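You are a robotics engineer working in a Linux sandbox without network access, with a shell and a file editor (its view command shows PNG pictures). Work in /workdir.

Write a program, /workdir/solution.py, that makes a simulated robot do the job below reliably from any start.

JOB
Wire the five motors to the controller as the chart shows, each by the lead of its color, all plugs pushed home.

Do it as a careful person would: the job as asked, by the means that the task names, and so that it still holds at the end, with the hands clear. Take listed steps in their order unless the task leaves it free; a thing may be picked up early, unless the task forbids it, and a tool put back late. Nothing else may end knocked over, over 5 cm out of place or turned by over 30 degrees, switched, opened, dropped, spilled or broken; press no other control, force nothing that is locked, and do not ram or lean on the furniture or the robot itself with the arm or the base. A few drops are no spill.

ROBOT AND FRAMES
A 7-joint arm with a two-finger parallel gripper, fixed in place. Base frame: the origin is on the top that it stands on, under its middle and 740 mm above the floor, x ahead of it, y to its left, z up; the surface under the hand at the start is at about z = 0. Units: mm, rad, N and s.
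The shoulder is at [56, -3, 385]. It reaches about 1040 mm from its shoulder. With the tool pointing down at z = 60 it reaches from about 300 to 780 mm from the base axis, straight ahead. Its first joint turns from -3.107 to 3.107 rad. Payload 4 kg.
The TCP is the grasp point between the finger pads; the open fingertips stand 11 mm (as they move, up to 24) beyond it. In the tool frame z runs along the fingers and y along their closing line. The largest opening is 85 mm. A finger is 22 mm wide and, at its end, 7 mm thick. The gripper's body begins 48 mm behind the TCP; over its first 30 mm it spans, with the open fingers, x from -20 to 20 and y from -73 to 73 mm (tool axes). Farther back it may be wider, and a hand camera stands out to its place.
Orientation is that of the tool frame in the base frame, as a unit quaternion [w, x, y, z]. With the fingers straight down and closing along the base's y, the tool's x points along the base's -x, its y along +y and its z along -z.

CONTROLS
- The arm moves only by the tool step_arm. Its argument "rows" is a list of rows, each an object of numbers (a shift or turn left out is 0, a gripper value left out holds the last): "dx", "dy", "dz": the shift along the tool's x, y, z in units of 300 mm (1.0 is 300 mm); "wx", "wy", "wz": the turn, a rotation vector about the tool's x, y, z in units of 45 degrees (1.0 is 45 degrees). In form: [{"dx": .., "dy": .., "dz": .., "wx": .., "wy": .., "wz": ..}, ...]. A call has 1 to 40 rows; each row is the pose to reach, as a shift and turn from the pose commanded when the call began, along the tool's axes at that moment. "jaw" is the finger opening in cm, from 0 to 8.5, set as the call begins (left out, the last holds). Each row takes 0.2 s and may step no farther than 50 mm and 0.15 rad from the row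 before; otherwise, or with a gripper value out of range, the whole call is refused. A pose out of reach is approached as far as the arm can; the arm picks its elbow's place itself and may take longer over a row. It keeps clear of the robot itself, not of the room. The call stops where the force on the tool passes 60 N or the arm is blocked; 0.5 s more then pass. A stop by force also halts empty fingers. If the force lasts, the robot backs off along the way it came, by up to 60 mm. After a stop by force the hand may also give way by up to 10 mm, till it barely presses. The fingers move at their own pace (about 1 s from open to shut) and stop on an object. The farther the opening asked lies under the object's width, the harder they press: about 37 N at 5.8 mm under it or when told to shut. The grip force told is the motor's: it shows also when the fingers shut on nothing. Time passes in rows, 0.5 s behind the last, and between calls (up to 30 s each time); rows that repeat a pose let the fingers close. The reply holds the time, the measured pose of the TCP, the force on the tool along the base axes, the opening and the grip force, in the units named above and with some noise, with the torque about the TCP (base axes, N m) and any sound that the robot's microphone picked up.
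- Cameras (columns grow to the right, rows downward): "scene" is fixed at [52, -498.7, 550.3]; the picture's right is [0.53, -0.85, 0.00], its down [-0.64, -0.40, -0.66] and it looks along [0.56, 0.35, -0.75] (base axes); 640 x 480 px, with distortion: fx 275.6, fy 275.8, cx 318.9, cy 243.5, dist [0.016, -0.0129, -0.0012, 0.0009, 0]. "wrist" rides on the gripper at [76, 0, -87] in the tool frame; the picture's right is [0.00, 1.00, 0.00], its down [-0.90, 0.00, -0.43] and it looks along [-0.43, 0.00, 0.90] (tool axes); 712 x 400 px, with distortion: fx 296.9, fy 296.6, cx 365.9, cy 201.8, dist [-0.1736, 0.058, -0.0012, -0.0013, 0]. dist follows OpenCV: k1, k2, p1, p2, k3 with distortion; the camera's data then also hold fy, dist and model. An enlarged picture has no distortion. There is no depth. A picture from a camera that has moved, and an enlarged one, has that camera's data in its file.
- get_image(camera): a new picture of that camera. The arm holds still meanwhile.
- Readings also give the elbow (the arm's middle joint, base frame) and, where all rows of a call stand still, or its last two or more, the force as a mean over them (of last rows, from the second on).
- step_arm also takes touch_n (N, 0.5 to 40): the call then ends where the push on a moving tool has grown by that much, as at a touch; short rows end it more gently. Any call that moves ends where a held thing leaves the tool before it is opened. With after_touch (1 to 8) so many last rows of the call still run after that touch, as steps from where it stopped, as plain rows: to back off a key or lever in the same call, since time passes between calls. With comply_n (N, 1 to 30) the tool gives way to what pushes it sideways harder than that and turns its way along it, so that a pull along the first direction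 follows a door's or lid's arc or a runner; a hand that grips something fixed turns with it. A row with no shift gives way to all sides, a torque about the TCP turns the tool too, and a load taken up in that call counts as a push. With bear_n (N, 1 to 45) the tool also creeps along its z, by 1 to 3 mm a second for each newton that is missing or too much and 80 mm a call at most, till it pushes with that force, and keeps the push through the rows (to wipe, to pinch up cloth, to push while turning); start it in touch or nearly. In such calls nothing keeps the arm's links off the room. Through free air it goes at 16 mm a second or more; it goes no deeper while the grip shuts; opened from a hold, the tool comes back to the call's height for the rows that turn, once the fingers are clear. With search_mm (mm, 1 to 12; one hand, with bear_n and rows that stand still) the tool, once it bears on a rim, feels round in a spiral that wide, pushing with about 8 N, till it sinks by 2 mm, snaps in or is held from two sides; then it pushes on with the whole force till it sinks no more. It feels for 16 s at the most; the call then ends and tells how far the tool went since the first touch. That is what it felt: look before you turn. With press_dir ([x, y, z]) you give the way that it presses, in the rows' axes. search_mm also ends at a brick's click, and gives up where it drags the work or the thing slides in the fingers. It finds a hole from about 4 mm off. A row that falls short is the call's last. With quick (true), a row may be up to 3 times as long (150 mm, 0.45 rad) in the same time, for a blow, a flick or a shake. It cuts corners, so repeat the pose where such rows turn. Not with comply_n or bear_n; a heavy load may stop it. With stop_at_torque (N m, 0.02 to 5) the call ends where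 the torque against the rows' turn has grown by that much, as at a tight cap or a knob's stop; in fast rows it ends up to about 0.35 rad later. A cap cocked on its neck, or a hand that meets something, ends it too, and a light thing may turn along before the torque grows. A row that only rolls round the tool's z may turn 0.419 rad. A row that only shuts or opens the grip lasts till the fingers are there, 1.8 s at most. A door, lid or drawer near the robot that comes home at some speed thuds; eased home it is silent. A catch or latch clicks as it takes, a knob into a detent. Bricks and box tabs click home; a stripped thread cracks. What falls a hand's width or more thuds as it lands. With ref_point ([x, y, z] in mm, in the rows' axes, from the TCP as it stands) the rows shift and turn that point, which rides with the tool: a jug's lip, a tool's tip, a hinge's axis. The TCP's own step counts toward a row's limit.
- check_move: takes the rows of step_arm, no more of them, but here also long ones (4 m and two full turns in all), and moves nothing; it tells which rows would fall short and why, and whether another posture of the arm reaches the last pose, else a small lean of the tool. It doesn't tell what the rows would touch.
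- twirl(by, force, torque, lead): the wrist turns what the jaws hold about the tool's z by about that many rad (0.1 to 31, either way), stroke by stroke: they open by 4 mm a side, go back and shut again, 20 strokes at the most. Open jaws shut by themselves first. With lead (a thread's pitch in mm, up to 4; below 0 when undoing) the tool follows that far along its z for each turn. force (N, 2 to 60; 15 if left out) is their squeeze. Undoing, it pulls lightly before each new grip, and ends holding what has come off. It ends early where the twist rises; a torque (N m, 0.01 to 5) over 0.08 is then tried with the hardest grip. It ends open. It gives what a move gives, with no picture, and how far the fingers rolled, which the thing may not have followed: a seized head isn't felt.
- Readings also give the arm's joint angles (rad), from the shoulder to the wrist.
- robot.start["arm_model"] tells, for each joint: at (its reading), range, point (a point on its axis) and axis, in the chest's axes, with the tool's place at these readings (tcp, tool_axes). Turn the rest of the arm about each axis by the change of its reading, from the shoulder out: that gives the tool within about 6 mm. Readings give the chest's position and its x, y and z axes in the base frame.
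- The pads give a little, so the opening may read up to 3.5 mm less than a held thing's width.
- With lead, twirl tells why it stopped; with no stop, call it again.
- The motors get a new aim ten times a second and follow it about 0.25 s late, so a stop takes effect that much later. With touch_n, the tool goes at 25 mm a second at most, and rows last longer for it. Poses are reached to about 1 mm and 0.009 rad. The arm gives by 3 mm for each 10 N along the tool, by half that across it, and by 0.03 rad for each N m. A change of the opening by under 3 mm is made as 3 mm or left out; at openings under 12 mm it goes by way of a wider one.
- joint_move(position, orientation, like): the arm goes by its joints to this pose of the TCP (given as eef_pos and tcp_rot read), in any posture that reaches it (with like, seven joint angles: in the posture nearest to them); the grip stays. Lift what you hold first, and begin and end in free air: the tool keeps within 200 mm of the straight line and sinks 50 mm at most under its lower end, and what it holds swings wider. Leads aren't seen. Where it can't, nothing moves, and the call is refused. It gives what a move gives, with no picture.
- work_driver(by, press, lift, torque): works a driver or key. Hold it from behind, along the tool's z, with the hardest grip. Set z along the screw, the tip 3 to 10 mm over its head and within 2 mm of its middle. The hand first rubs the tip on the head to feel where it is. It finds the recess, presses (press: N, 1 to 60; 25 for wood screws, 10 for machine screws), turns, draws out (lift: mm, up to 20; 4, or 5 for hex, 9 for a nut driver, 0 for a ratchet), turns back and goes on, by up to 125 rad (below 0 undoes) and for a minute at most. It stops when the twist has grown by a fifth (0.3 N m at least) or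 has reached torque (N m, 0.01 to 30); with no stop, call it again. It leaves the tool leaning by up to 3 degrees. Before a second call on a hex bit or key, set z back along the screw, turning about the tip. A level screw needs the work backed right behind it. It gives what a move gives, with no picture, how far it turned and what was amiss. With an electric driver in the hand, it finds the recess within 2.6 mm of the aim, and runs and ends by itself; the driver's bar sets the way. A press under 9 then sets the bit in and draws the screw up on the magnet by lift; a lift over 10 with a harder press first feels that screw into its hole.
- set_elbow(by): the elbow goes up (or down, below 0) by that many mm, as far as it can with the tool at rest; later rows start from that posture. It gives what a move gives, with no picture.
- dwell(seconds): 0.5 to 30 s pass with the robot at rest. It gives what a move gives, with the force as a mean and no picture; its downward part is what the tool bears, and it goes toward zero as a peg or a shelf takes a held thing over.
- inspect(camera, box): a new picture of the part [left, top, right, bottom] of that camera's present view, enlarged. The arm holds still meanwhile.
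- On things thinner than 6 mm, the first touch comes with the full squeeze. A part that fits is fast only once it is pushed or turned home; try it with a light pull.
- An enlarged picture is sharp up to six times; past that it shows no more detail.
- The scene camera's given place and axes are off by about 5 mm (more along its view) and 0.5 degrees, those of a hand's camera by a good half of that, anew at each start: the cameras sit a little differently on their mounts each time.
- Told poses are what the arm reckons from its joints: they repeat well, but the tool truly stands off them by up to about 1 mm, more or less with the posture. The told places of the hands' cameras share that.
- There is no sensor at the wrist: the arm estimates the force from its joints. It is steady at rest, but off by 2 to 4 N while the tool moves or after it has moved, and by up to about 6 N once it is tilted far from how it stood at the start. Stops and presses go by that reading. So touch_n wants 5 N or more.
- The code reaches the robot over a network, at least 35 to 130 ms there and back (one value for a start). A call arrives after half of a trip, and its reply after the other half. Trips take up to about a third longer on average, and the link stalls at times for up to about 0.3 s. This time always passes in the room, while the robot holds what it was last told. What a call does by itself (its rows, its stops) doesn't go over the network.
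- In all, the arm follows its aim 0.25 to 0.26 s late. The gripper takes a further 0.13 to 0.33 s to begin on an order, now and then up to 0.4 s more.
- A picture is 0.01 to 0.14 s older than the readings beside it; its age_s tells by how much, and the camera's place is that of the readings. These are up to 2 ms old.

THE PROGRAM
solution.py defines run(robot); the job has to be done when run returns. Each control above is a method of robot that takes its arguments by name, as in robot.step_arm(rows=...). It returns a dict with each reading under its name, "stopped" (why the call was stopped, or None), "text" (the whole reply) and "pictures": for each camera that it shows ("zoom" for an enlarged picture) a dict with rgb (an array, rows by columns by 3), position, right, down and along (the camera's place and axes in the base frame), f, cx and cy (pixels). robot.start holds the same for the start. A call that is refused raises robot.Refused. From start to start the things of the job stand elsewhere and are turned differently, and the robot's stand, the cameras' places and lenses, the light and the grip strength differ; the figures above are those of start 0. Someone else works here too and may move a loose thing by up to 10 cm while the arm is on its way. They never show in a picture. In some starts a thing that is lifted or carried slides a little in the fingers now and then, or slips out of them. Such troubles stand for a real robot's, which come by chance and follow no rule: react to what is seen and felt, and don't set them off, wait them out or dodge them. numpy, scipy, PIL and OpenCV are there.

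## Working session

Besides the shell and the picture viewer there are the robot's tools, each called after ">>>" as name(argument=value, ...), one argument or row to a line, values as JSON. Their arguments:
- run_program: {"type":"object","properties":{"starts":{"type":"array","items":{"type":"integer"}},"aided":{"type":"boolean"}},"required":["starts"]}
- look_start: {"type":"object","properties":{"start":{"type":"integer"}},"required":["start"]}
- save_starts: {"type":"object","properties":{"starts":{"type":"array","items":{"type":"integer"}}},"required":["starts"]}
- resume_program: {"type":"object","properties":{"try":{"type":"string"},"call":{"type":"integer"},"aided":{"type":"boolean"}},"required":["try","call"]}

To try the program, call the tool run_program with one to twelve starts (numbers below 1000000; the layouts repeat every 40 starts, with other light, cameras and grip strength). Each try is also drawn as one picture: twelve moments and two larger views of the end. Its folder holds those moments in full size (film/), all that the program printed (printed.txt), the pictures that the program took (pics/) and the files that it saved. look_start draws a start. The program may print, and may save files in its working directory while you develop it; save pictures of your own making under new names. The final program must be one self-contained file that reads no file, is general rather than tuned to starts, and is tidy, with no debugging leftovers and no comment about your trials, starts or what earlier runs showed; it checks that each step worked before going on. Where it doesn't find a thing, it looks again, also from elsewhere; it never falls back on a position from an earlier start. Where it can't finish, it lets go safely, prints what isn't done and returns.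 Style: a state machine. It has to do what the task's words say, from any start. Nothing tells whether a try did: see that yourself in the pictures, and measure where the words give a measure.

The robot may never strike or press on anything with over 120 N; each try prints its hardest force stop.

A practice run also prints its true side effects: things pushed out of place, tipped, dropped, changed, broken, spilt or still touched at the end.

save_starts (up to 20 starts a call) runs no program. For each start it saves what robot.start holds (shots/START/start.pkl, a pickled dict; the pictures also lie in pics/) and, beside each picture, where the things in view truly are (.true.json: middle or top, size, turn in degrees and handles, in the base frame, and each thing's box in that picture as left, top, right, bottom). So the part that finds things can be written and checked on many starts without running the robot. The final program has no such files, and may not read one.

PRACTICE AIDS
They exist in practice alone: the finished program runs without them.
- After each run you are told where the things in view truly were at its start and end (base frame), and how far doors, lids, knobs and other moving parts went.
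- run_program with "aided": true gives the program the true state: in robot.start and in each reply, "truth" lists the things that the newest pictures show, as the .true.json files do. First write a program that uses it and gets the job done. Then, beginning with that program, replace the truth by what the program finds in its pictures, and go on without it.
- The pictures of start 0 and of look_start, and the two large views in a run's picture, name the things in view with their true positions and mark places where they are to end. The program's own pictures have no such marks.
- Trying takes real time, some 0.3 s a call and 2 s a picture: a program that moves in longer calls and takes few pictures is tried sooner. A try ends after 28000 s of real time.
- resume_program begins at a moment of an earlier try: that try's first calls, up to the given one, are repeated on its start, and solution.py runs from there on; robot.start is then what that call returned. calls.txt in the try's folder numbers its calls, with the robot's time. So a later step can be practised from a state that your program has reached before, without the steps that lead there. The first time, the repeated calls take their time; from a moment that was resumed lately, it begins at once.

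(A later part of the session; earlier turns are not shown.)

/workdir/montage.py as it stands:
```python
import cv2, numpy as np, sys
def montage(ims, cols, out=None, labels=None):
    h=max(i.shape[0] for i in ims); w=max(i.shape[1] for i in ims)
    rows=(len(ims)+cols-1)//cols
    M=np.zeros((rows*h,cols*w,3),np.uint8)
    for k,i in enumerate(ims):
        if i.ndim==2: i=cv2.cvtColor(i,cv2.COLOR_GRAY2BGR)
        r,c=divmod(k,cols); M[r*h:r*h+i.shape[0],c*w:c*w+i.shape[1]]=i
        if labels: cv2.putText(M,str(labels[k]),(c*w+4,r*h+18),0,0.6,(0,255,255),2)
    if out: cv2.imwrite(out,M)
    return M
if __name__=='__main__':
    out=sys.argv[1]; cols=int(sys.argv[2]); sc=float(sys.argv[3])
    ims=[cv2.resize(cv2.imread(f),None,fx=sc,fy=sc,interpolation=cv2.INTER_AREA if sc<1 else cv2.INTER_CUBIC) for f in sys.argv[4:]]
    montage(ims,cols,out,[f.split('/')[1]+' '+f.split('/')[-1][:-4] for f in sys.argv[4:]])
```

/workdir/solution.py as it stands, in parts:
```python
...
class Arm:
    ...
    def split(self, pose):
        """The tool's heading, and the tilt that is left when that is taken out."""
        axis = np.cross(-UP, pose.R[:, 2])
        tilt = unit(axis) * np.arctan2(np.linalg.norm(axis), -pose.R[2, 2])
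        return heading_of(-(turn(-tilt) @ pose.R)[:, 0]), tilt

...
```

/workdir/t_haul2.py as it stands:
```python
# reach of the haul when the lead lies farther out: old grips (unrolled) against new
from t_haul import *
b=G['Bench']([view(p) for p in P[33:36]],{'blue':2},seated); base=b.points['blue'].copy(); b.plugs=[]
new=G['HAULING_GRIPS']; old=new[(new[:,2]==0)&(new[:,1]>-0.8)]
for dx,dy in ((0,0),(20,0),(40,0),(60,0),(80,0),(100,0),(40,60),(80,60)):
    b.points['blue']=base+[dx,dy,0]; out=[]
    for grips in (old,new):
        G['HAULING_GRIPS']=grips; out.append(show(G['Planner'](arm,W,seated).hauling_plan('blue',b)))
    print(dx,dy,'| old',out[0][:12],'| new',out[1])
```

View /workdir/v/w.png

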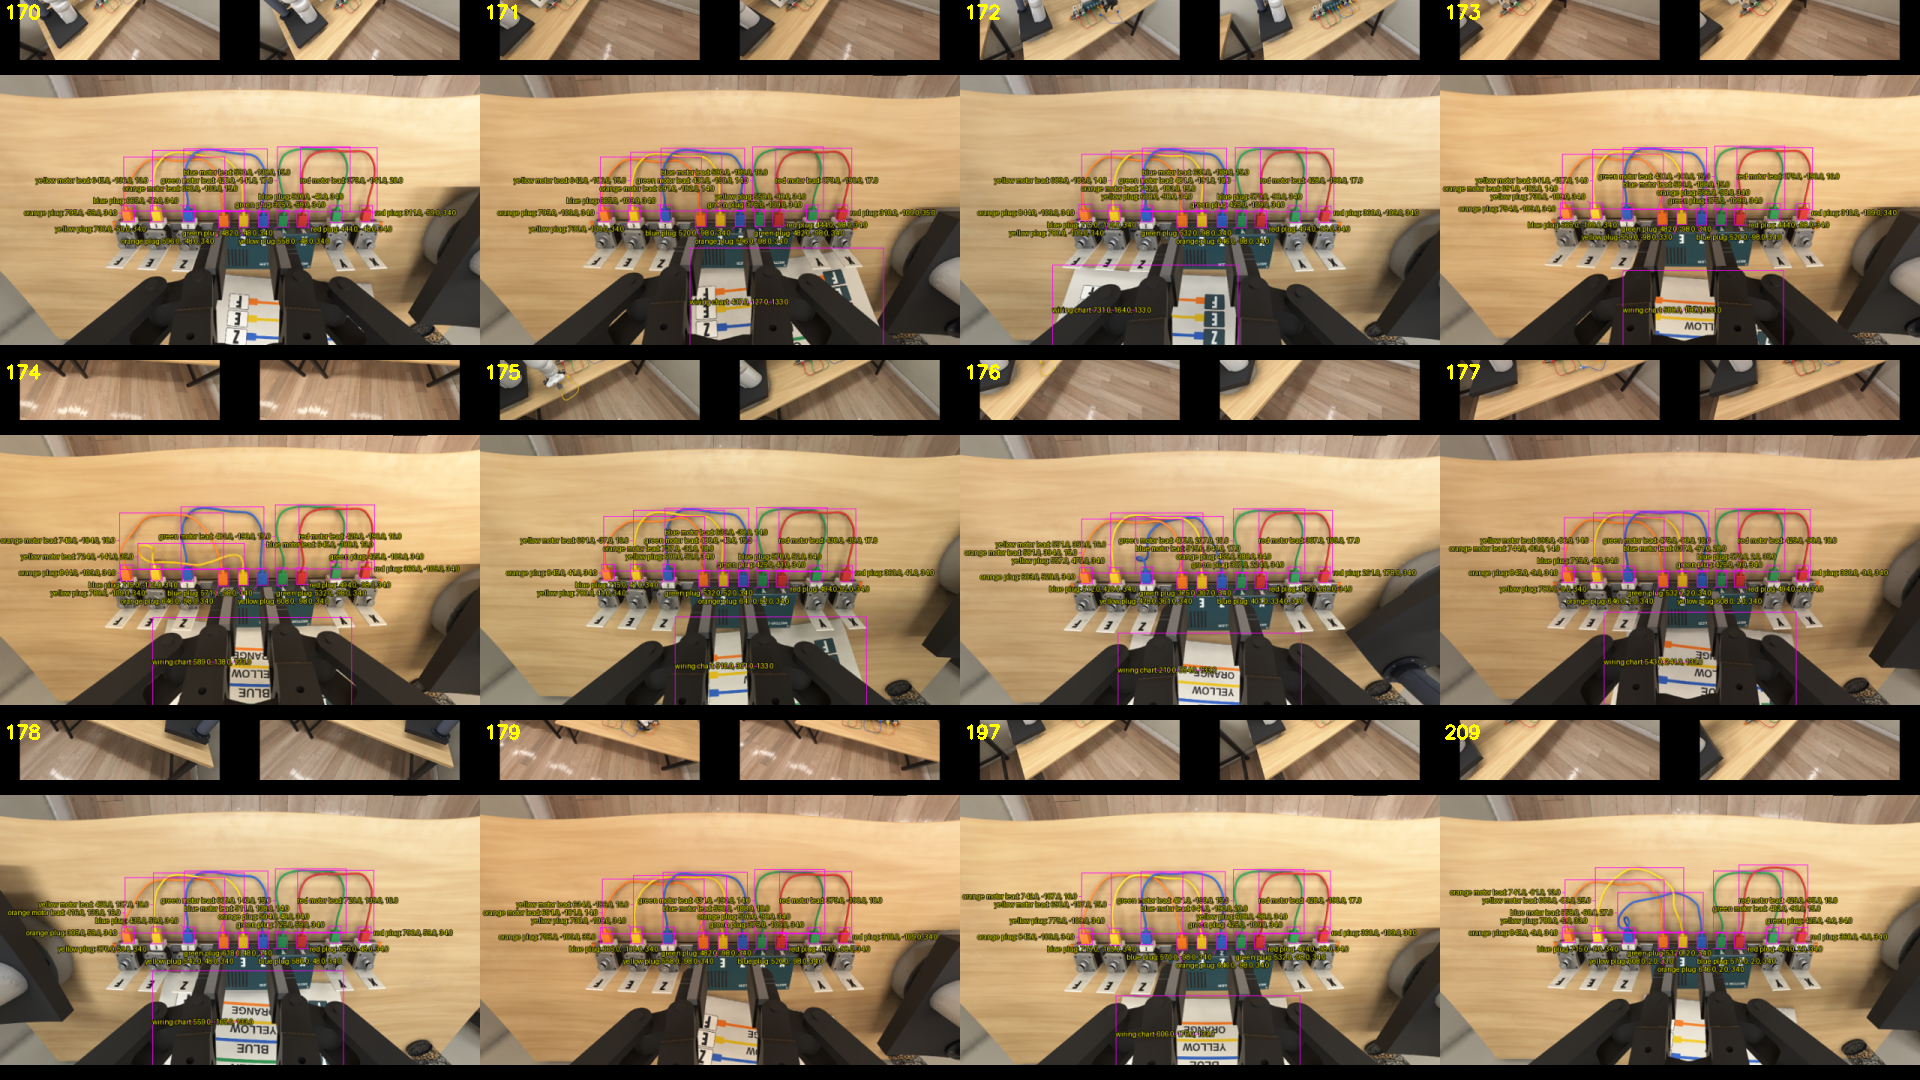

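>>> run_program(
  starts=[180,181,182,183,184,185,186,187,188,189,190,191],
)

```text
start 180: the program ran to its end; ended at 672 s after 374 calls; force stops 0; side effects: none; picture: runs/068_start180/film.png
truly, at the start (base frame, mm): red motor lead middle [778.0, -232.0, 3.0]; red plug middle [742.0, -155.0, 6.0], turned 20.0 degrees; red plug middle [799.0, -135.0, 6.0], turned 20.0 degrees; green motor lead middle [399.0, -275.0, 3.0]; green plug middle [423.0, -185.0, 6.0], turned -33.0 degrees; green plug middle [473.0, -217.0, 6.0], turned -33.0 degrees; blue motor lead middle [876.0, -356.0, -3.0]; blue plug middle [835.0, -272.0, 6.0], turned 7.0 degrees; blue plug middle [895.0, -265.0, 6.0], turned 7.0 degrees; yellow motor lead middle [272.0, -106.0, 4.0]; yellow plug middle [210.0, -30.0, 6.0], turned 24.0 degrees; yellow plug middle [265.0, -6.0, 6.0], turned 24.0 degrees; orange motor lead middle [532.0, -270.0, 3.0]; orange plug middle [544.0, -177.0, 6.0], turned -26.0 degrees; orange plug middle [598.0, -203.0, 6.0], turned -26.0 degrees; wiring chart middle [607.0, 190.0, 133.0], turned -3.0 degrees
truly, at the end (base frame, mm): red motor lead middle [413.0, -188.0, 17.0]; red plug middle [360.0, -109.0, 34.0], turned 1.0 degrees; red plug middle [494.0, -98.0, 34.0], turned -1.0 degrees; green motor lead middle [481.0, -190.0, 16.0]; green plug middle [425.0, -109.0, 34.0], turned 0.0 degrees; green plug middle [532.0, -98.0, 34.0], turned 0.0 degrees; blue motor lead middle [640.0, -190.0, 24.0]; blue plug middle [715.0, -109.0, 35.0], turned 180.0 degrees; blue plug middle [570.0, -98.0, 34.0], turned -180.0 degrees; yellow motor lead middle [689.0, -189.0, 16.0]; yellow plug middle [608.0, -98.0, 34.0], turned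 0.0 degrees; yellow plug middle [780.0, -109.0, 34.0], turned 0.0 degrees; orange motor lead middle [744.0, -182.0, 14.0]; orange plug middle [646.0, -98.0, 34.0], turned 1.0 degrees; orange plug middle [845.0, -109.0, 35.0], turned -1.0 degrees; wiring chart middle [607.0, 190.0, 133.0], turned -3.0 degrees

start 181: the program ran to its end; ended at 680 s after 378 calls; force stops 0; side effects: none; picture: runs/068_start181/film.png
truly, at the start (base frame, mm): red motor lead middle [625.0, -268.0, 2.0]; red plug middle [656.0, -179.0, 6.0], turned -38.0 degrees; red plug middle [703.0, -216.0, 6.0], turned -38.0 degrees; green motor lead middle [333.0, -186.0, 3.0]; green plug middle [327.0, -92.0, 6.0], turned -15.0 degrees; green plug middle [385.0, -107.0, 6.0], turned -15.0 degrees; blue motor lead middle [834.0, -187.0, 3.0]; blue plug middle [861.0, -97.0, 6.0], turned -35.0 degrees; blue plug middle [910.0, -132.0, 6.0], turned -35.0 degrees; yellow motor lead middle [171.0, -156.0, 3.0]; yellow plug middle [179.0, -62.0, 6.0], turned -24.0 degrees; yellow plug middle [234.0, -87.0, 6.0], turned -24.0 degrees; orange motor lead middle [486.0, -232.0, 3.0]; orange plug middle [487.0, -138.0, 6.0], turned -19.0 degrees; orange plug middle [544.0, -158.0, 6.0], turned -19.0 degrees
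truly, at the end (base frame, mm): red motor lead middle [380.0, -139.0, 17.0]; red plug middle [310.0, -59.0, 34.0], turned 1.0 degrees; red plug middle [444.0, -48.0, 34.0], turned -1.0 degrees; green motor lead middle [430.0, -140.0, 15.0]; green plug middle [375.0, -59.0, 34.0], turned 1.0 degrees; green plug middle [482.0, -48.0, 34.0], turned -1.0 degrees; blue motor lead middle [592.0, -139.0, 15.0]; blue plug middle [520.0, -48.0, 34.0], turned 0.0 degrees; blue plug middle [665.0, -59.0, 35.0], turned 0.0 degrees; yellow motor lead middle [645.0, -136.0, 15.0]; yellow plug middle [558.0, -48.0, 34.0], turned 1.0 degrees; yellow plug middle [730.0, -59.0, 34.0], turned -1.0 degrees; orange motor lead middle [695.0, -132.0, 14.0]; orange plug middle [596.0, -48.0, 34.0], turned 1.0 degrees; orange plug middle [795.0, -59.0, 34.0], turned -1.0 degrees

start 182: the program ran to its end; ended at 713 s after 391 calls; force stops 1, the hardest at 60 N; side effects: none; picture: runs/068_start182/film.png
truly, at the start (base frame, mm): red motor lead middle [618.0, -147.0, 3.0]; red plug middle [624.0, -54.0, 6.0], turned -22.0 degrees; red plug middle [680.0, -76.0, 6.0], turned -22.0 degrees; green motor lead middle [394.0, -167.0, 3.0]; green plug middle [415.0, -75.0, 6.0], turned -32.0 degrees; green plug middle [466.0, -107.0, 6.0], turned -32.0 degrees; blue motor lead middle [862.0, -240.0, 3.0]; blue plug middle [829.0, -152.0, 6.0], turned 2.0 degrees; blue plug middle [889.0, -150.0, 6.0], turned 2.0 degrees; yellow motor lead middle [237.0, -197.0, 3.0]; yellow plug middle [239.0, -103.0, 6.0], turned -20.0 degrees; yellow plug middle [296.0, -124.0, 6.0], turned -20.0 degrees; orange motor lead middle [573.0, -233.0, 3.0]; orange plug middle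 [535.0, -147.0, 6.0], turned 6.0 degrees; orange plug middle [595.0, -143.0, 7.0], turned 5.0 degrees; wiring chart middle [600.0, 238.0, 133.0], turned -7.0 degrees
truly, at the end (base frame, mm): red motor lead middle [379.0, -140.0, 16.0]; red plug middle [310.0, -59.0, 34.0], turned 0.0 degrees; red plug middle [444.0, -48.0, 34.0], turned -1.0 degrees; green motor lead middle [430.0, -140.0, 16.0]; green plug middle [375.0, -59.0, 34.0], turned 0.0 degrees; green plug middle [482.0, -48.0, 34.0], turned -1.0 degrees; blue motor lead middle [589.0, -138.0, 14.0]; blue plug middle [520.0, -48.0, 34.0], turned 1.0 degrees; blue plug middle [665.0, -59.0, 34.0], turned 0.0 degrees; yellow motor lead middle [640.0, -136.0, 14.0]; yellow plug middle [558.0, -48.0, 34.0], turned 1.0 degrees; yellow plug middle [730.0, -59.0, 34.0], turned 0.0 degrees; orange motor lead middle [690.0, -132.0, 14.0]; orange plug middle [596.0, -48.0, 34.0], turned 1.0 degrees; orange plug middle [795.0, -59.0, 34.0], turned -1.0 degrees; wiring chart middle [600.0, 238.0, 133.0], turned -7.0 degrees

start 183: the program ran to its end; ended at 829 s after 420 calls; force stops 0; side effects: none; picture: runs/068_start183/film.png
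truly, at the start (base frame, mm): red motor lead middle [730.0, 1.0, 3.0]; red plug middle [705.0, 91.0, 6.0], turned -3.0 degrees; red plug middle [765.0, 88.0, 6.0], turned -3.0 degrees; green motor lead middle [459.0, -90.0, 4.0]; green plug middle [404.0, -11.0, 6.0], turned 16.0 degrees; green plug middle [464.0, 1.0, 6.0], turned 16.0 degrees; blue motor lead middle [937.0, 15.0, 3.0]; blue plug middle [921.0, 108.0, 6.0], turned -8.0 degrees; blue plug middle [980.0, 99.0, 6.0], turned -8.0 degrees; yellow motor lead middle [266.0, 91.0, 3.0]; yellow plug middle [223.0, 163.0, 6.0], turned 31.0 degrees; yellow plug middle [274.0, 194.0, 6.0], turned 31.0 degrees; orange motor lead middle [545.0, -78.0, 3.0]; orange plug middle [560.0, 13.0, 6.0], turned -31.0 degrees; orange plug middle [614.0, -14.0, 6.0], turned -28.0 degrees; wiring chart middle [635.0, 374.0, 133.0], turned 0.0 degrees
truly, at the end (base frame, mm): red motor lead middle [428.0, 10.0, 17.0]; red plug middle [360.0, 91.0, 34.0], turned 0.0 degrees; red plug middle [494.0, 102.0, 34.0], turned -1.0 degrees; green motor lead middle [480.0, 10.0, 15.0]; green plug middle [425.0, 91.0, 34.0], turned 1.0 degrees; green plug middle [532.0, 102.0, 34.0], turned 0.0 degrees; blue motor lead middle [661.0, 24.0, 26.0]; blue plug middle [715.0, 91.0, 34.0], turned 0.0 degrees; blue plug middle [570.0, 102.0, 35.0], turned 1.0 degrees; yellow motor lead middle [675.0, 15.0, 17.0]; yellow plug middle [608.0, 102.0, 34.0], turned 0.0 degrees; yellow plug middle [779.0, 91.0, 35.0], turned -2.0 degrees; orange motor lead middle [748.0, 18.0, 15.0]; orange plug middle [646.0, 102.0, 34.0], turned 1.0 degrees; orange plug middle [845.0, 91.0, 34.0], turned -1.0 degrees; wiring chart middle [635.0, 374.0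, 133.0], turned 0.0 degrees

start 184: the program ran to its end; ended at 615 s after 347 calls; force stops 0; side effects: none; picture: runs/068_start184/film.png
truly, at the start (base frame, mm): red motor lead middle [652.0, -209.0, 3.0]; red plug middle [578.0, -152.0, 6.0], turned 34.0 degrees; red plug middle [628.0, -119.0, 6.0], turned 34.0 degrees; green motor lead middle [400.0, -221.0, 5.0]; green plug middle [344.0, -157.0, 6.0], turned 23.0 degrees; green plug middle [381.0, -126.0, 6.0], turned 28.0 degrees; blue motor lead middle [861.0, -153.0, 3.0]; blue plug middle [807.0, -76.0, 6.0], turned 17.0 degrees; blue plug middle [864.0, -59.0, 6.0], turned 17.0 degrees; yellow motor lead middle [209.0, -202.0, 3.0]; yellow plug middle [147.0, -132.0, 6.0], turned 23.0 degrees; yellow plug middle [202.0, -108.0, 6.0], turned 23.0 degrees; orange motor lead middle [437.0, -208.0, 3.0]; orange plug middle [453.0, -104.0, 6.0], turned -26.0 degrees; orange plug middle [513.0, -159.0, 6.0], turned -32.0 degrees
truly, at the end (base frame, mm): red motor lead middle [328.0, -140.0, 17.0]; red plug middle [260.0, -59.0, 34.0], turned 0.0 degrees; red plug middle [394.0, -48.0, 34.0], turned 0.0 degrees; green motor lead middle [381.0, -140.0, 15.0]; green plug middle [325.0, -59.0, 34.0], turned 1.0 degrees; green plug middle [432.0, -48.0, 34.0], turned 0.0 degrees; blue motor lead middle [540.0, -138.0, 15.0]; blue plug middle [471.0, -48.0, 34.0], turned 2.0 degrees; blue plug middle [615.0, -59.0, 34.0], turned 0.0 degrees; yellow motor lead middle [592.0, -136.0, 15.0]; yellow plug middle [508.0, -48.0, 34.0], turned 0.0 degrees; yellow plug middle [679.0, -59.0, 35.0], turned -2.0 degrees; orange motor lead middle [641.0, -132.0, 14.0]; orange plug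 middle [546.0, -48.0, 34.0], turned 0.0 degrees; orange plug middle [745.0, -59.0, 34.0], turned -1.0 degrees; wiring chart middle [534.0, 217.0, 133.0], turned -18.0 degrees

start 185: the program ran to its end; ended at 1186 s after 616 calls; force stops 0; side effects: none; picture: runs/068_start185/film.png
truly, at the start (base frame, mm): red motor lead middle [698.0, -192.0, 3.0]; red plug middle [701.0, -98.0, 6.0], turned -21.0 degrees; red plug middle [757.0, -120.0, 6.0], turned -21.0 degrees; green motor lead middle [391.0, -138.0, 3.0]; green plug middle [375.0, -37.0, 6.0], turned -39.0 degrees; green plug middle [421.0, -75.0, 6.0], turned -39.0 degrees; blue motor lead middle [835.0, -201.0, 3.0]; blue plug middle [843.0, -108.0, 6.0], turned -24.0 degrees; blue plug middle [898.0, -132.0, 6.0], turned -24.0 degrees; yellow motor lead middle [298.0, -239.0, 1.0]; yellow plug middle [281.0, -146.0, 6.0], turned -8.0 degrees; yellow plug middle [340.0, -155.0, 6.0], turned -8.0 degrees; orange motor lead middle [573.0, -191.0, 3.0]; orange plug middle [534.0, -106.0, 6.0], turned 6.0 degrees; orange plug middle [594.0, -100.0, 6.0], turned 6.0 degrees; wiring chart middle [594.0, 252.0, 133.0], turned -2.0 degrees
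truly, at the end (base frame, mm): red motor lead middle [428.0, -90.0, 17.0]; red plug middle [360.0, -9.0, 34.0], turned 1.0 degrees; red plug middle [494.0, 2.0, 34.0], turned -1.0 degrees; green motor lead middle [516.0, -78.0, 16.0]; green plug middle [425.0, -9.0, 34.0], turned 0.0 degrees; green plug middle [532.0, 2.0, 34.0], turned -1.0 degrees; blue motor lead middle [640.0, -89.0, 15.0]; blue plug middle [570.0, 2.0, 34.0], turned 1.0 degrees; blue plug middle [715.0, -9.0, 34.0], turned -1.0 degrees; yellow motor lead middle [691.0, -86.0, 14.0]; yellow plug middle [608.0, 2.0, 34.0], turned 1.0 degrees; yellow plug middle [780.0, -9.0, 34.0], turned -1.0 degrees; orange motor lead middle [741.0, -84.0, 22.0]; orange plug middle [845.0, -9.0, 34.0], turned 180.0 degrees; orange plug middle [646.0, 2.0, 34.0], turned -179.0 degrees; wiring chart middle [594.0, 252.0, 133.0], turned -2.0 degrees

start 186: the program ran to its end; ended at 642 s after 344 calls; force stops 0; side effects: none; picture: runs/068_start186/film.png
truly, at the start (base frame, mm): red motor lead middle [322.0, -518.0, 3.0]; red plug middle [393.0, -457.0, 6.0], turned -68.0 degrees; red plug middle [416.0, -512.0, 6.0], turned -68.0 degrees; green motor lead middle [77.0, -353.0, 3.0]; green plug middle [156.0, -302.0, 6.0], turned -76.0 degrees; green plug middle [171.0, -360.0, 6.0], turned -76.0 degrees; blue motor lead middle [490.0, -609.0, 3.0]; blue plug middle [572.0, -563.0, 6.0], turned -80.0 degrees; blue plug middle [583.0, -622.0, 6.0], turned -80.0 degrees; yellow motor lead middle [-32.0, -261.0, 3.0]; yellow plug middle [52.0, -219.0, 6.0], turned -82.0 degrees; yellow plug middle [61.0, -278.0, 6.0], turned -82.0 degrees; orange motor lead middle [253.0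, -389.0, 3.0]; orange plug middle [333.0, -341.0, 6.0], turned -77.0 degrees; orange plug middle [346.0, -399.0, 6.0], turned -77.0 degrees; wiring chart middle [463.0, -93.0, 133.0], turned -43.0 degrees
truly, at the end (base frame, mm): red motor lead middle [171.0, -297.0, 17.0]; red plug middle [178.0, -190.0, 34.0], turned -45.0 degrees; red plug middle [280.0, -277.0, 34.0], turned -46.0 degrees; green motor lead middle [204.0, -332.0, 15.0]; green plug middle [224.0, -236.0, 34.0], turned -45.0 degrees; green plug middle [307.0, -304.0, 34.0], turned -46.0 degrees; blue motor lead middle [320.0, -445.0, 16.0]; blue plug middle [334.0, -331.0, 34.0], turned -45.0 degrees; blue plug middle [429.0, -441.0, 34.0], turned -45.0 degrees; yellow motor lead middle [358.0, -480.0, 15.0]; yellow plug middle [361.0, -358.0, 34.0], turned -44.0 degrees; yellow plug middle [475.0, -487.0, 34.0], turned -45.0 degrees; orange motor lead middle [398.0, -514.0, 15.0]; orange plug middle [388.0, -384.0, 34.0], turned -45.0 degrees; orange plug middle [521.0, -533.0, 34.0], turned -45.0 degrees; wiring chart middle [463.0, -93.0, 133.0], turned -43.0 degrees

start 187: the program ran to its end; ended at 719 s after 392 calls; force stops 0; side effects: none; picture: runs/068_start187/film.png
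truly, at the start (base frame, mm): red motor lead middle [719.0, -325.0, 4.0]; red plug middle [709.0, -231.0, 6.0], turned -13.0 degrees; red plug middle [768.0, -244.0, 6.0], turned -12.0 degrees; green motor lead middle [502.0, -252.0, 4.0]; green plug middle [440.0, -179.0, 6.0], turned 22.0 degrees; green plug middle [496.0, -161.0, 6.0], turned 23.0 degrees; blue motor lead middle [822.0, -352.0, -3.0]; blue plug middle [834.0, -259.0, 6.0], turned -26.0 degrees; blue plug middle [888.0, -285.0, 6.0], turned -26.0 degrees; yellow motor lead middle [313.0, -212.0, 3.0]; yellow plug middle [307.0, -118.0, 6.0], turned -15.0 degrees; yellow plug middle [365.0, -134.0, 6.0], turned -15.0 degrees; orange motor lead middle [599.0, -222.0, 4.0]; orange plug middle [592.0, -130.0, 6.0], turned -15.0 degrees; orange plug middle [650.0, -143.0, 6.0], turned -13.0 degrees; wiring chart middle [552.0, 197.0, 133.0], turned -1.0 degrees
truly, at the end (base frame, mm): red motor lead middle [429.0, -190.0, 18.0]; red plug middle [361.0, -109.0, 35.0], turned 2.0 degrees; red plug middle [494.0, -98.0, 34.0], turned -1.0 degrees; green motor lead middle [481.0, -190.0, 16.0]; green plug middle [425.0, -109.0, 34.0], turned 1.0 degrees; green plug middle [532.0, -98.0, 34.0], turned -1.0 degrees; blue motor lead middle [639.0, -188.0, 15.0]; blue plug middle [570.0, -98.0, 34.0], turned 0.0 degrees; blue plug middle [715.0, -109.0, 34.0], turned 0.0 degrees; yellow motor lead middle [690.0, -186.0, 14.0]; yellow plug middle [608.0, -98.0, 34.0], turned 1.0 degrees; yellow plug middle [780.0, -109.0, 34.0], turned 0.0 degrees; orange motor lead middle [741.0, -182.0, 14.0]; orange plug middle [646.0, -98.0, 34.0], turned 1.0 degrees; orange plug middle [844.0, -109.0, 35.0],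 turned -2.0 degrees

start 188: the program ran to its end; ended at 725 s after 383 calls; force stops 0; side effects: none; picture: runs/068_start188/film.png
truly, at the start (base frame, mm): red motor lead middle [778.0, -196.0, 3.0]; red plug middle [734.0, -113.0, 6.0], turned 10.0 degrees; red plug middle [792.0, -103.0, 6.0], turned 6.0 degrees; green motor lead middle [421.0, -125.0, 3.0]; green plug middle [444.0, -34.0, 6.0], turned -33.0 degrees; green plug middle [494.0, -66.0, 6.0], turned -33.0 degrees; blue motor lead middle [873.0, -142.0, 3.0]; blue plug middle [876.0, -48.0, 6.0], turned -20.0 degrees; blue plug middle [932.0, -69.0, 6.0], turned -20.0 degrees; yellow motor lead middle [310.0, -160.0, 3.0]; yellow plug middle [305.0, -66.0, 6.0], turned -15.0 degrees; yellow plug middle [363.0, -82.0, 6.0], turned -15.0 degrees; orange motor lead middle [567.0, -107.0, 3.0]; orange plug middle [542.0, -16.0, 6.0], turned -3.0 degrees; orange plug middle [602.0, -19.0, 6.0], turned -3.0 degrees; wiring chart middle [537.0, 301.0, 133.0], turned -4.0 degrees
truly, at the end (base frame, mm): red motor lead middle [429.0, -90.0, 17.0]; red plug middle [360.0, -9.0, 34.0], turned 1.0 degrees; red plug middle [494.0, 2.0, 34.0], turned 0.0 degrees; green motor lead middle [480.0, -90.0, 15.0]; green plug middle [425.0, -9.0, 34.0], turned 0.0 degrees; green plug middle [532.0, 2.0, 34.0], turned 0.0 degrees; blue motor lead middle [640.0, -89.0, 18.0]; blue plug middle [715.0, -9.0, 34.0], turned 179.0 degrees; blue plug middle [570.0, 2.0, 34.0], turned -180.0 degrees; yellow motor lead middle [691.0, -86.0, 14.0]; yellow plug middle [608.0, 2.0, 34.0], turned 0.0 degrees; yellow plug middle [780.0, -9.0, 34.0], turned -1.0 degrees; orange motor lead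 middle [744.0, -83.0, 14.0]; orange plug middle [646.0, 2.0, 34.0], turned 1.0 degrees; orange plug middle [845.0, -9.0, 34.0], turned -1.0 degrees

start 189: the program ran to its end; ended at 862 s after 456 calls; force stops 0; side effects: none; picture: runs/068_start189/film.png
truly, at the start (base frame, mm): red motor lead middle [641.0, -298.0, -1.0]; red plug middle [629.0, -205.0, 6.0], turned -12.0 degrees; red plug middle [688.0, -217.0, 6.0], turned -12.0 degrees; green motor lead middle [509.0, -153.0, 3.0]; green plug middle [442.0, -86.0, 6.0], turned 26.0 degrees; green plug middle [496.0, -60.0, 6.0], turned 26.0 degrees; blue motor lead middle [946.0, -156.0, 3.0]; blue plug middle [903.0, -73.0, 6.0], turned 9.0 degrees; blue plug middle [962.0, -64.0, 6.0], turned 9.0 degrees; yellow motor lead middle [263.0, -147.0, 3.0]; yellow plug middle [229.0, -60.0, 6.0], turned 3.0 degrees; yellow plug middle [289.0, -57.0, 6.0], turned 3.0 degrees; orange motor lead middle [567.0, -223.0, 3.0]; orange plug middle [527.0, -140.0, 6.0], turned 16.0 degrees; orange plug middle [584.0, -124.0, 6.0], turned 16.0 degrees; wiring chart middle [568.0, 260.0, 133.0], turned -1.0 degrees
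truly, at the end (base frame, mm): red motor lead middle [430.0, -140.0, 17.0]; red plug middle [360.0, -59.0, 34.0], turned 0.0 degrees; red plug middle [494.0, -48.0, 34.0], turned -1.0 degrees; green motor lead middle [480.0, -140.0, 15.0]; green plug middle [425.0, -59.0, 34.0], turned 0.0 degrees; green plug middle [532.0, -48.0, 34.0], turned 0.0 degrees; blue motor lead middle [641.0, -140.0, 20.0]; blue plug middle [715.0, -59.0, 34.0], turned 180.0 degrees; blue plug middle [570.0, -48.0, 34.0], turned -180.0 degrees; yellow motor lead middle [689.0, -136.0, 15.0]; yellow plug middle [608.0, -48.0, 34.0], turned 1.0 degrees; yellow plug middle [779.0, -59.0, 35.0], turned -2.0 degrees; orange motor lead middle [738.0, -135.0, 15.0]; orange plug middle [646.0, -48.0, 34.0], turned 1.0 degrees; orange plug middle [845.0, -59.0, 34.0], turned -1.0 degrees

start 190: the program ran to its end; ended at 647 s after 372 calls; force stops 0; side effects: none; picture: runs/068_start190/film.png
truly, at the start (base frame, mm): red motor lead middle [456.0, -537.0, 4.0]; red plug middle [481.0, -446.0, 6.0], turned -34.0 degrees; red plug middle [531.0, -480.0, 7.0], turned -34.0 degrees; green motor lead middle [215.0, -346.0, 3.0]; green plug middle [254.0, -261.0, 6.0], turned -43.0 degrees; green plug middle [298.0, -302.0, 6.0], turned -43.0 degrees; blue motor lead middle [516.0, -596.0, 4.0]; blue plug middle [597.0, -549.0, 6.0], turned -78.0 degrees; blue plug middle [610.0, -607.0, 6.0], turned -78.0 degrees; yellow motor lead middle [137.0, -243.0, 3.0]; yellow plug middle [188.0, -165.0, 6.0], turned -52.0 degrees; yellow plug middle [225.0, -212.0, 6.0], turned -52.0 degrees; orange motor lead middle [349.0, -440.0, 3.0]; orange plug middle [344.0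, -346.0, 6.0], turned -16.0 degrees; orange plug middle [402.0, -362.0, 6.0], turned -16.0 degrees
truly, at the end (base frame, mm): red motor lead middle [242.0, -297.0, 16.0]; red plug middle [249.0, -190.0, 34.0], turned -45.0 degrees; red plug middle [351.0, -277.0, 34.0], turned -45.0 degrees; green motor lead middle [275.0, -332.0, 15.0]; green plug middle [294.0, -236.0, 34.0], turned -45.0 degrees; green plug middle [378.0, -304.0, 34.0], turned -46.0 degrees; blue motor lead middle [391.0, -446.0, 16.0]; blue plug middle [405.0, -332.0, 34.0], turned -42.0 degrees; blue plug middle [500.0, -441.0, 34.0], turned -46.0 degrees; yellow motor lead middle [428.0, -479.0, 16.0]; yellow plug middle [432.0, -358.0, 34.0], turned -45.0 degrees; yellow plug middle [545.0, -487.0, 34.0], turned -45.0 degrees; orange motor lead middle [465.0, -510.0, 14.0]; orange plug middle [459.0, -385.0, 34.0], turned -44.0 degrees; orange plug middle [591.0, -532.0, 34.0], turned -46.0 degrees; wiring chart middle [654.0, -178.0, 133.0], turned -64.0 degrees

start 191: the program ran to its end; ended at 755 s after 409 calls; force stops 0; side effects: none; picture: runs/068_start191/film.png
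truly, at the start (base frame, mm): red motor lead middle [741.0, -294.0, 3.0]; red plug middle [690.0, -215.0, 6.0], turned 14.0 degrees; red plug middle [748.0, -200.0, 6.0], turned 14.0 degrees; green motor lead middle [477.0, -283.0, 3.0]; green plug middle [412.0, -216.0, 6.0], turned 26.0 degrees; green plug middle [466.0, -190.0, 6.0], turned 26.0 degrees; blue motor lead middle [839.0, -237.0, 3.0]; blue plug middle [849.0, -144.0, 6.0], turned -25.0 degrees; blue plug middle [904.0, -170.0, 6.0], turned -25.0 degrees; yellow motor lead middle [261.0, -137.0, 3.0]; yellow plug middle [210.0, -58.0, 6.0], turned 14.0 degrees; yellow plug middle [268.0, -43.0, 6.0], turned 14.0 degrees; orange motor lead middle [564.0, -206.0, 3.0]; orange plug middle [585.0, -115.0, 6.0], turned -32.0 degrees; orange plug middle [636.0, -146.0, 6.0], turned -32.0 degrees
truly, at the end (base frame, mm): red motor lead middle [428.0, -190.0, 17.0]; red plug middle [360.0, -109.0, 34.0], turned 0.0 degrees; red plug middle [494.0, -98.0, 34.0], turned 0.0 degrees; green motor lead middle [483.0, -190.0, 16.0]; green plug middle [425.0, -109.0, 34.0], turned 0.0 degrees; green plug middle [532.0, -98.0, 34.0], turned 0.0 degrees; blue motor lead middle [640.0, -189.0, 18.0]; blue plug middle [715.0, -109.0, 34.0], turned -180.0 degrees; blue plug middle [570.0, -98.0, 34.0], turned -180.0 degrees; yellow motor lead middle [689.0, -185.0, 14.0]; yellow plug middle [608.0, -98.0, 34.0], turned 1.0 degrees; yellow plug middle [779.0, -109.0, 34.0], turned -1.0 degrees; orange motor lead middle [740.0, -181.0, 13.0]; orange plug middle [646.0, -98.0, 34.0], turned 0.0 degrees; orange plug middle [845.0, -109.0, 34.0], turned -1.0 degrees; wiring chart middle [623.0, 175.0, 133.0], turned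 5.0 degrees
```

```bash
cd /workdir && md5sum solution.py old/solution_final_067.py runs/068_start191/solution.py && for d in runs/068_*; do echo -n "${d: -3}:[$(cat $d/printed.txt | tr '\n' ' ')] "; done; echo; grep -v -E "^[0-9]+ [0-9.]+ s (step_arm|inspect|get_image|joint_move|set_elbow)$" runs/068_start182/calls.txt | head; python - <<'EOF'
import cv2,glob,re
from montage import montage
ds=sorted(glob.glob('runs/068_*'))
ims=[cv2.resize(cv2.imread(d+'/film.png')[700:900,700:1220],(468,180),interpolation=cv2.INTER_AREA) for d in ds]
montage(ims,3,'v/w.png',[d[-3:] for d in ds])
# rounds per try: each survey is three wide pictures
for d in sorted(glob.glob('runs/06[78]_*')):
    L=[l.split()[-1] for l in open(d+'/calls.txt')]
    print(d[-3:], L.count('get_image')//3, end='; ')
EOF
```

```text
fbecc19779195e22f502c00a1f573b1a  solution.py
fbecc19779195e22f502c00a1f573b1a  old/solution_final_067.py
fbecc19779195e22f502c00a1f573b1a  runs/068_start191/solution.py
180:[] 181:[] 182:[] 183:[] 184:[] 185:[] 186:[] 187:[] 188:[] 189:[] 190:[] 191:[] 
170 13; 171 11; 172 30; 173 11; 174 14; 175 10; 176 10; 177 11; 178 11; 179 13; 197 13; 209 35; 180 11; 181 11; 182 11; 183 12; 184 10; 185 21; 186 10; 187 11; 188 11; 189 14; 190 11; 191 13; 
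```

View /workdir/v/w.png

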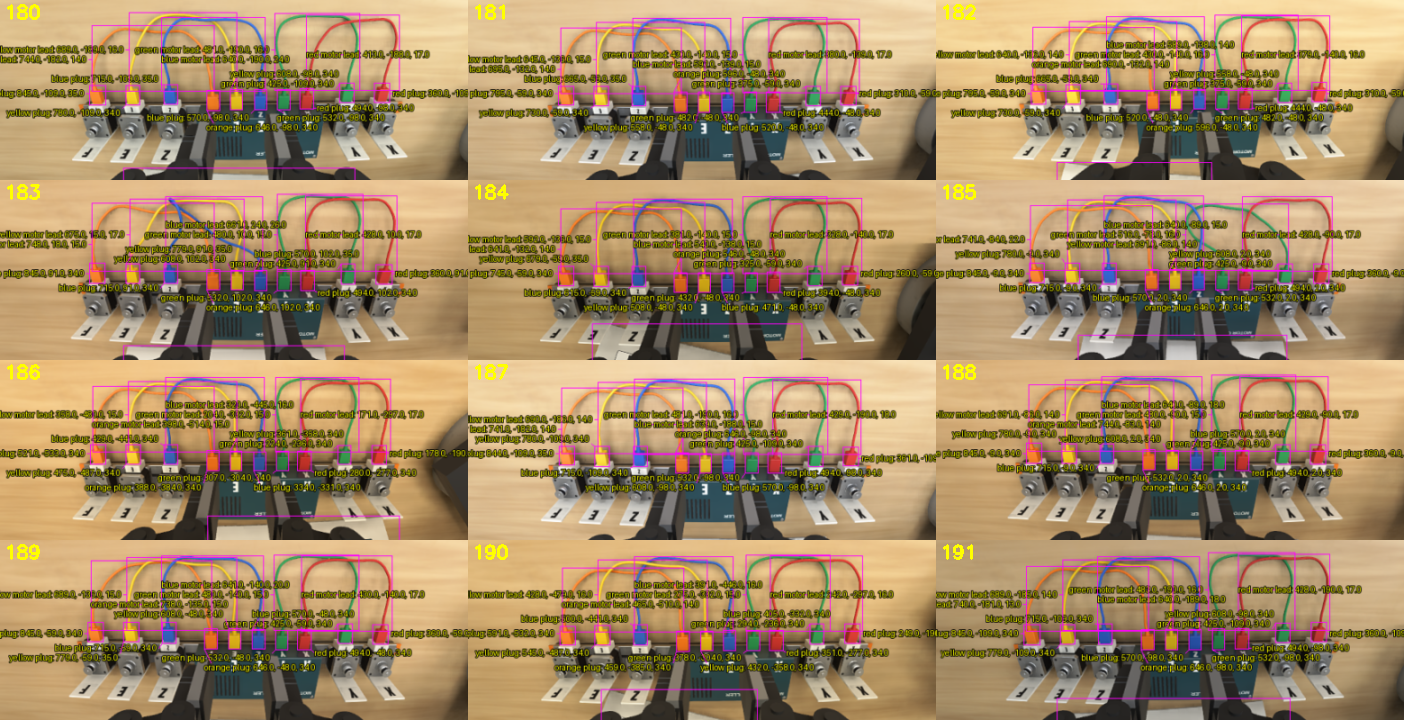

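```bash
cd /workdir && python - <<'EOF'
import cv2,glob,re,json
from montage import montage
ims=[];lab=[]
for d in ('067_start172','068_start185','067_start209'):
    for f in sorted(glob.glob(f'runs/{d}/pics/*_zoom.png'),key=lambda f:int(re.findall(r'(\d+)_zoom',f)[0])):
        im=cv2.imread(f); n=int(re.findall(r'(\d+)_zoom',f)[0])
        dark=(im.max(2)<75).mean()
        if dark>0.3 and n>45:
            h,w=im.shape[:2]
            ims.append(cv2.resize(im[:,w//2-h//2:w//2+h//2],(125,125),interpolation=cv2.INTER_AREA)); lab.append(f'{d[-3:]}:{n}')
print(len(ims)); montage(ims,13,'v/w.png',lab)
EOF
grep -n -i -E "#.*(start [0-9]|trial|earlier run|debug|todo)" solution.py; grep -n -E "open\(|pickle|truth|import " solution.py
```

```text
52
15:import functools
16:import itertools
17:import re
18:from collections import Counter
19:from dataclasses import dataclass, replace
21:import cv2
22:import numpy as np
23:from scipy.ndimage import gaussian_filter1d, maximum_filter1d
24:from scipy.optimize import least_squares, linear_sum_assignment
25:from scipy.spatial.transform import Rotation
```

View /workdir/v/w.png

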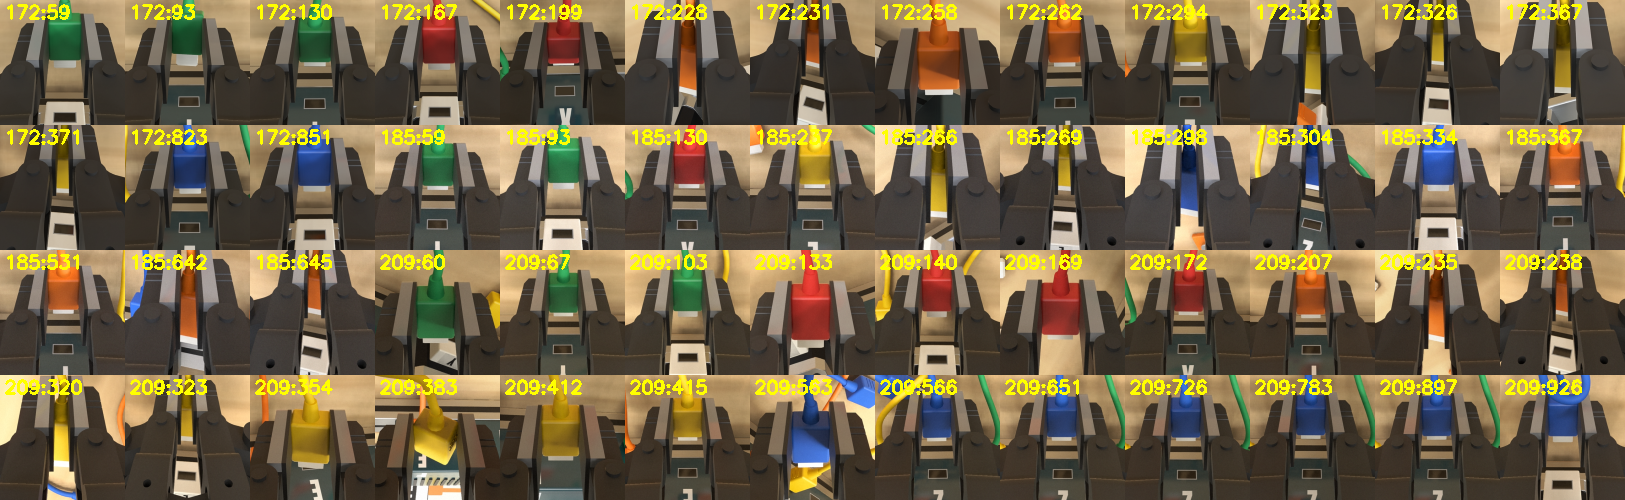

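```bash
cd /workdir && python - <<'EOF'
import cv2,glob,re,json
import numpy as np
from montage import montage
d='067_start172'
fs=sorted(glob.glob(f'runs/{d}/pics/*.png'),key=lambda f:int(re.findall(r'/(\d+)_\w+\.png',f)[0]))
seq=[(int(re.findall(r'/(\d+)_\w+\.png',f)[0]),f) for f in fs]
seq=[(n,f) for n,f in seq if 375<n<830]
print(' '.join(f"{n}{'w' if 'wrist' in f else 'z'}" for n,f in seq))
W=[(n,f) for n,f in seq if 'wrist' in f]
ims=[];lab=[]
for i in range(0,len(W)-2,3):
    n,f=max(W[i:i+3],key=lambda e:json.load(open(e[1][:-3]+'json')).get('position',[0])[0])
    ims.append(cv2.resize(cv2.imread(f)[:300,100:612],(307,180),interpolation=cv2.INTER_AREA)); lab.append(str(n))
montage(ims,5,'v/w.png',lab)
EOF
```

```text
380w 382w 384w 386z 388z 390z 393z 395z 397z 399w 401w 404w 406z 408z 410z 412z 415z 417z 419w 421w 424w 426z 428z 430z 432z 434z 436z 450w 452w 455w 457z 459z 462z 464z 466z 468z 470w 472w 475w 477z 479z 481z 483z 485z 488z 490w 492w 495w 497z 499z 501z 503z 505z 507z 509w 511w 515w 517z 519z 521z 523z 525z 527z 541w 543w 546w 548z 550z 552z 554z 556z 558z 560w 562w 566w 568z 570z 572z 574z 576z 578z 580w 582w 585w 587z 589z 591z 593z 595z 598z 600w 602w 605w 607z 609z 611z 613z 615z 617z 631w 633w 636w 638z 640z 642z 644z 646z 648z 650w 652w 655w 657z 659z 662z 664z 666z 668z 670w 672w 675w 677z 679z 681z 683z 685z 687z 689w 691w 694w 697z 699z 701z 703z 705z 707z 720w 722w 725w 727z 729z 732z 734z 736z 738z 740w 742w 745w 747z 749z 751z 753z 755z 757z 759w 761w 764w 766z 768z 770z 773z 775z 777z 799w 801w 804w 806z 808z 810z 817z 823z
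```

View /workdir/v/w.png

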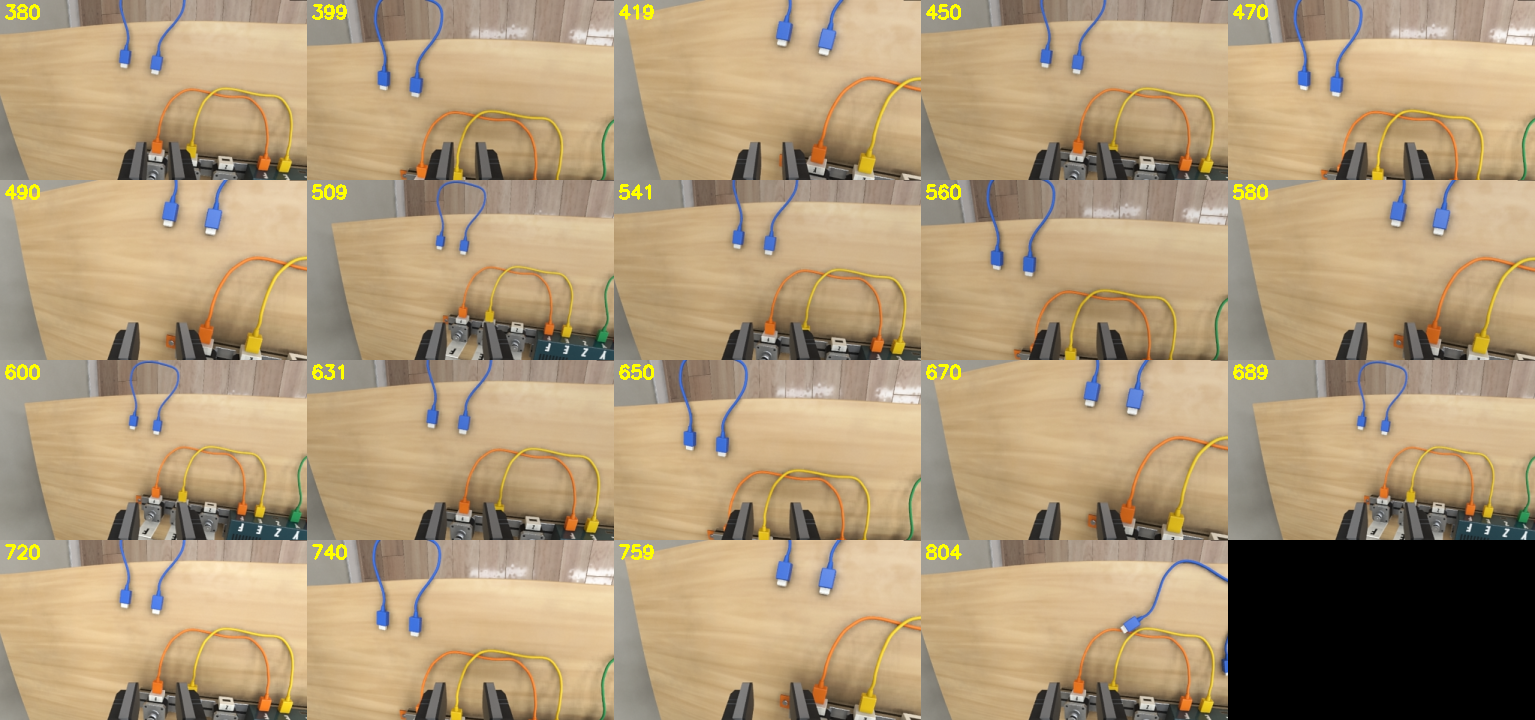

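```bash
cd /workdir && for d in runs/*_start12 runs/*_start52 runs/*_start92 runs/*_start132; do [ -d $d ] && echo "$d surveys $(( $(grep -c get_image $d/calls.txt) / 3 )) $(head -c 200 $d/printed.txt | tr '\n' ' ')"; done; sed -n 62,150p src/f_bench.py; cat t_haul2.py; echo; cat runs/0[2-5]*/printed.txt | grep -oE "[a-z]H!?" | sort | uniq -c; grep -l "H" runs/0[3-5]*/printed.txt | sed 's/.*_start//; s/\/.*//' | awk '{print $1%40}' | sort -n | uniq -c | tr '\n' ';'
```

```text
runs/008_start12 surveys 3 rig 4.1057935 3.8517022 gains [1.11 1.   0.91] cal [ 5.6911e+02 -8.5890e+01 -3.0000e-02] 0.12 [ 8.6610e-01 -5.1300e-01 -1.6693e+00  9.0000e-04 -2.1000e-03 -9.0000e-04] 16 test green 147.16996976285617grep: runs/009_start12/calls.txt: No such file or directory
bash: / 3 : arithmetic syntax error: operand expected (error token is "/ 3 ")
```

```bash
cd /workdir; md5sum solution.py old/solution_final_067.py; wc solution.py; ls; ls tries 2>/dev/null | tail -30
```

```text
fbecc19779195e22f502c00a1f573b1a  solution.py
fbecc19779195e22f502c00a1f573b1a  old/solution_final_067.py
  1975  12210 100074 solution.py
ba0.py
base.py
benches.pkl
build.sh
cam.py
chk.py
colstat.py
dev_common.py
dev_job.py
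ed.py
lg.py
mkx.py
montage.py
old
pics
pushes.py
rigfind.py
rigs.pkl
runs
shots
showlog.py
solution.py
src
start0
t_3d.py
t_al.py
t_boot.py
t_boot2.py
t_cast.py
t_cast2.py
t_cast3.py
t_cast4.py
t_cast5.py
t_ch.py
t_cl.py
t_col.py
t_cov.py
t_dims.py
t_edge.py
t_elb.py
t_end.py
t_find.py
t_h2.py
t_h3.py
t_h4.py
t_haul.py
t_haul2.py
t_held.py
t_j.py
t_j2.py
t_lay.py
t_mid.py
t_model.py
t_n.py
t_n2.py
t_ord.py
t_ord2.py
t_p.py
t_ped.py
t_plug.py
t_plug2.py
t_rig.py
t_seat.py
t_st.py
t_top.py
t_u.py
t_x.py
tb.py
tr.py
v
vv.py
vw.py
x1.py
x10.py
x2.py
x3.py
x4.py
x5.py
x6.py
x7.py
x8.py
x9.py
```

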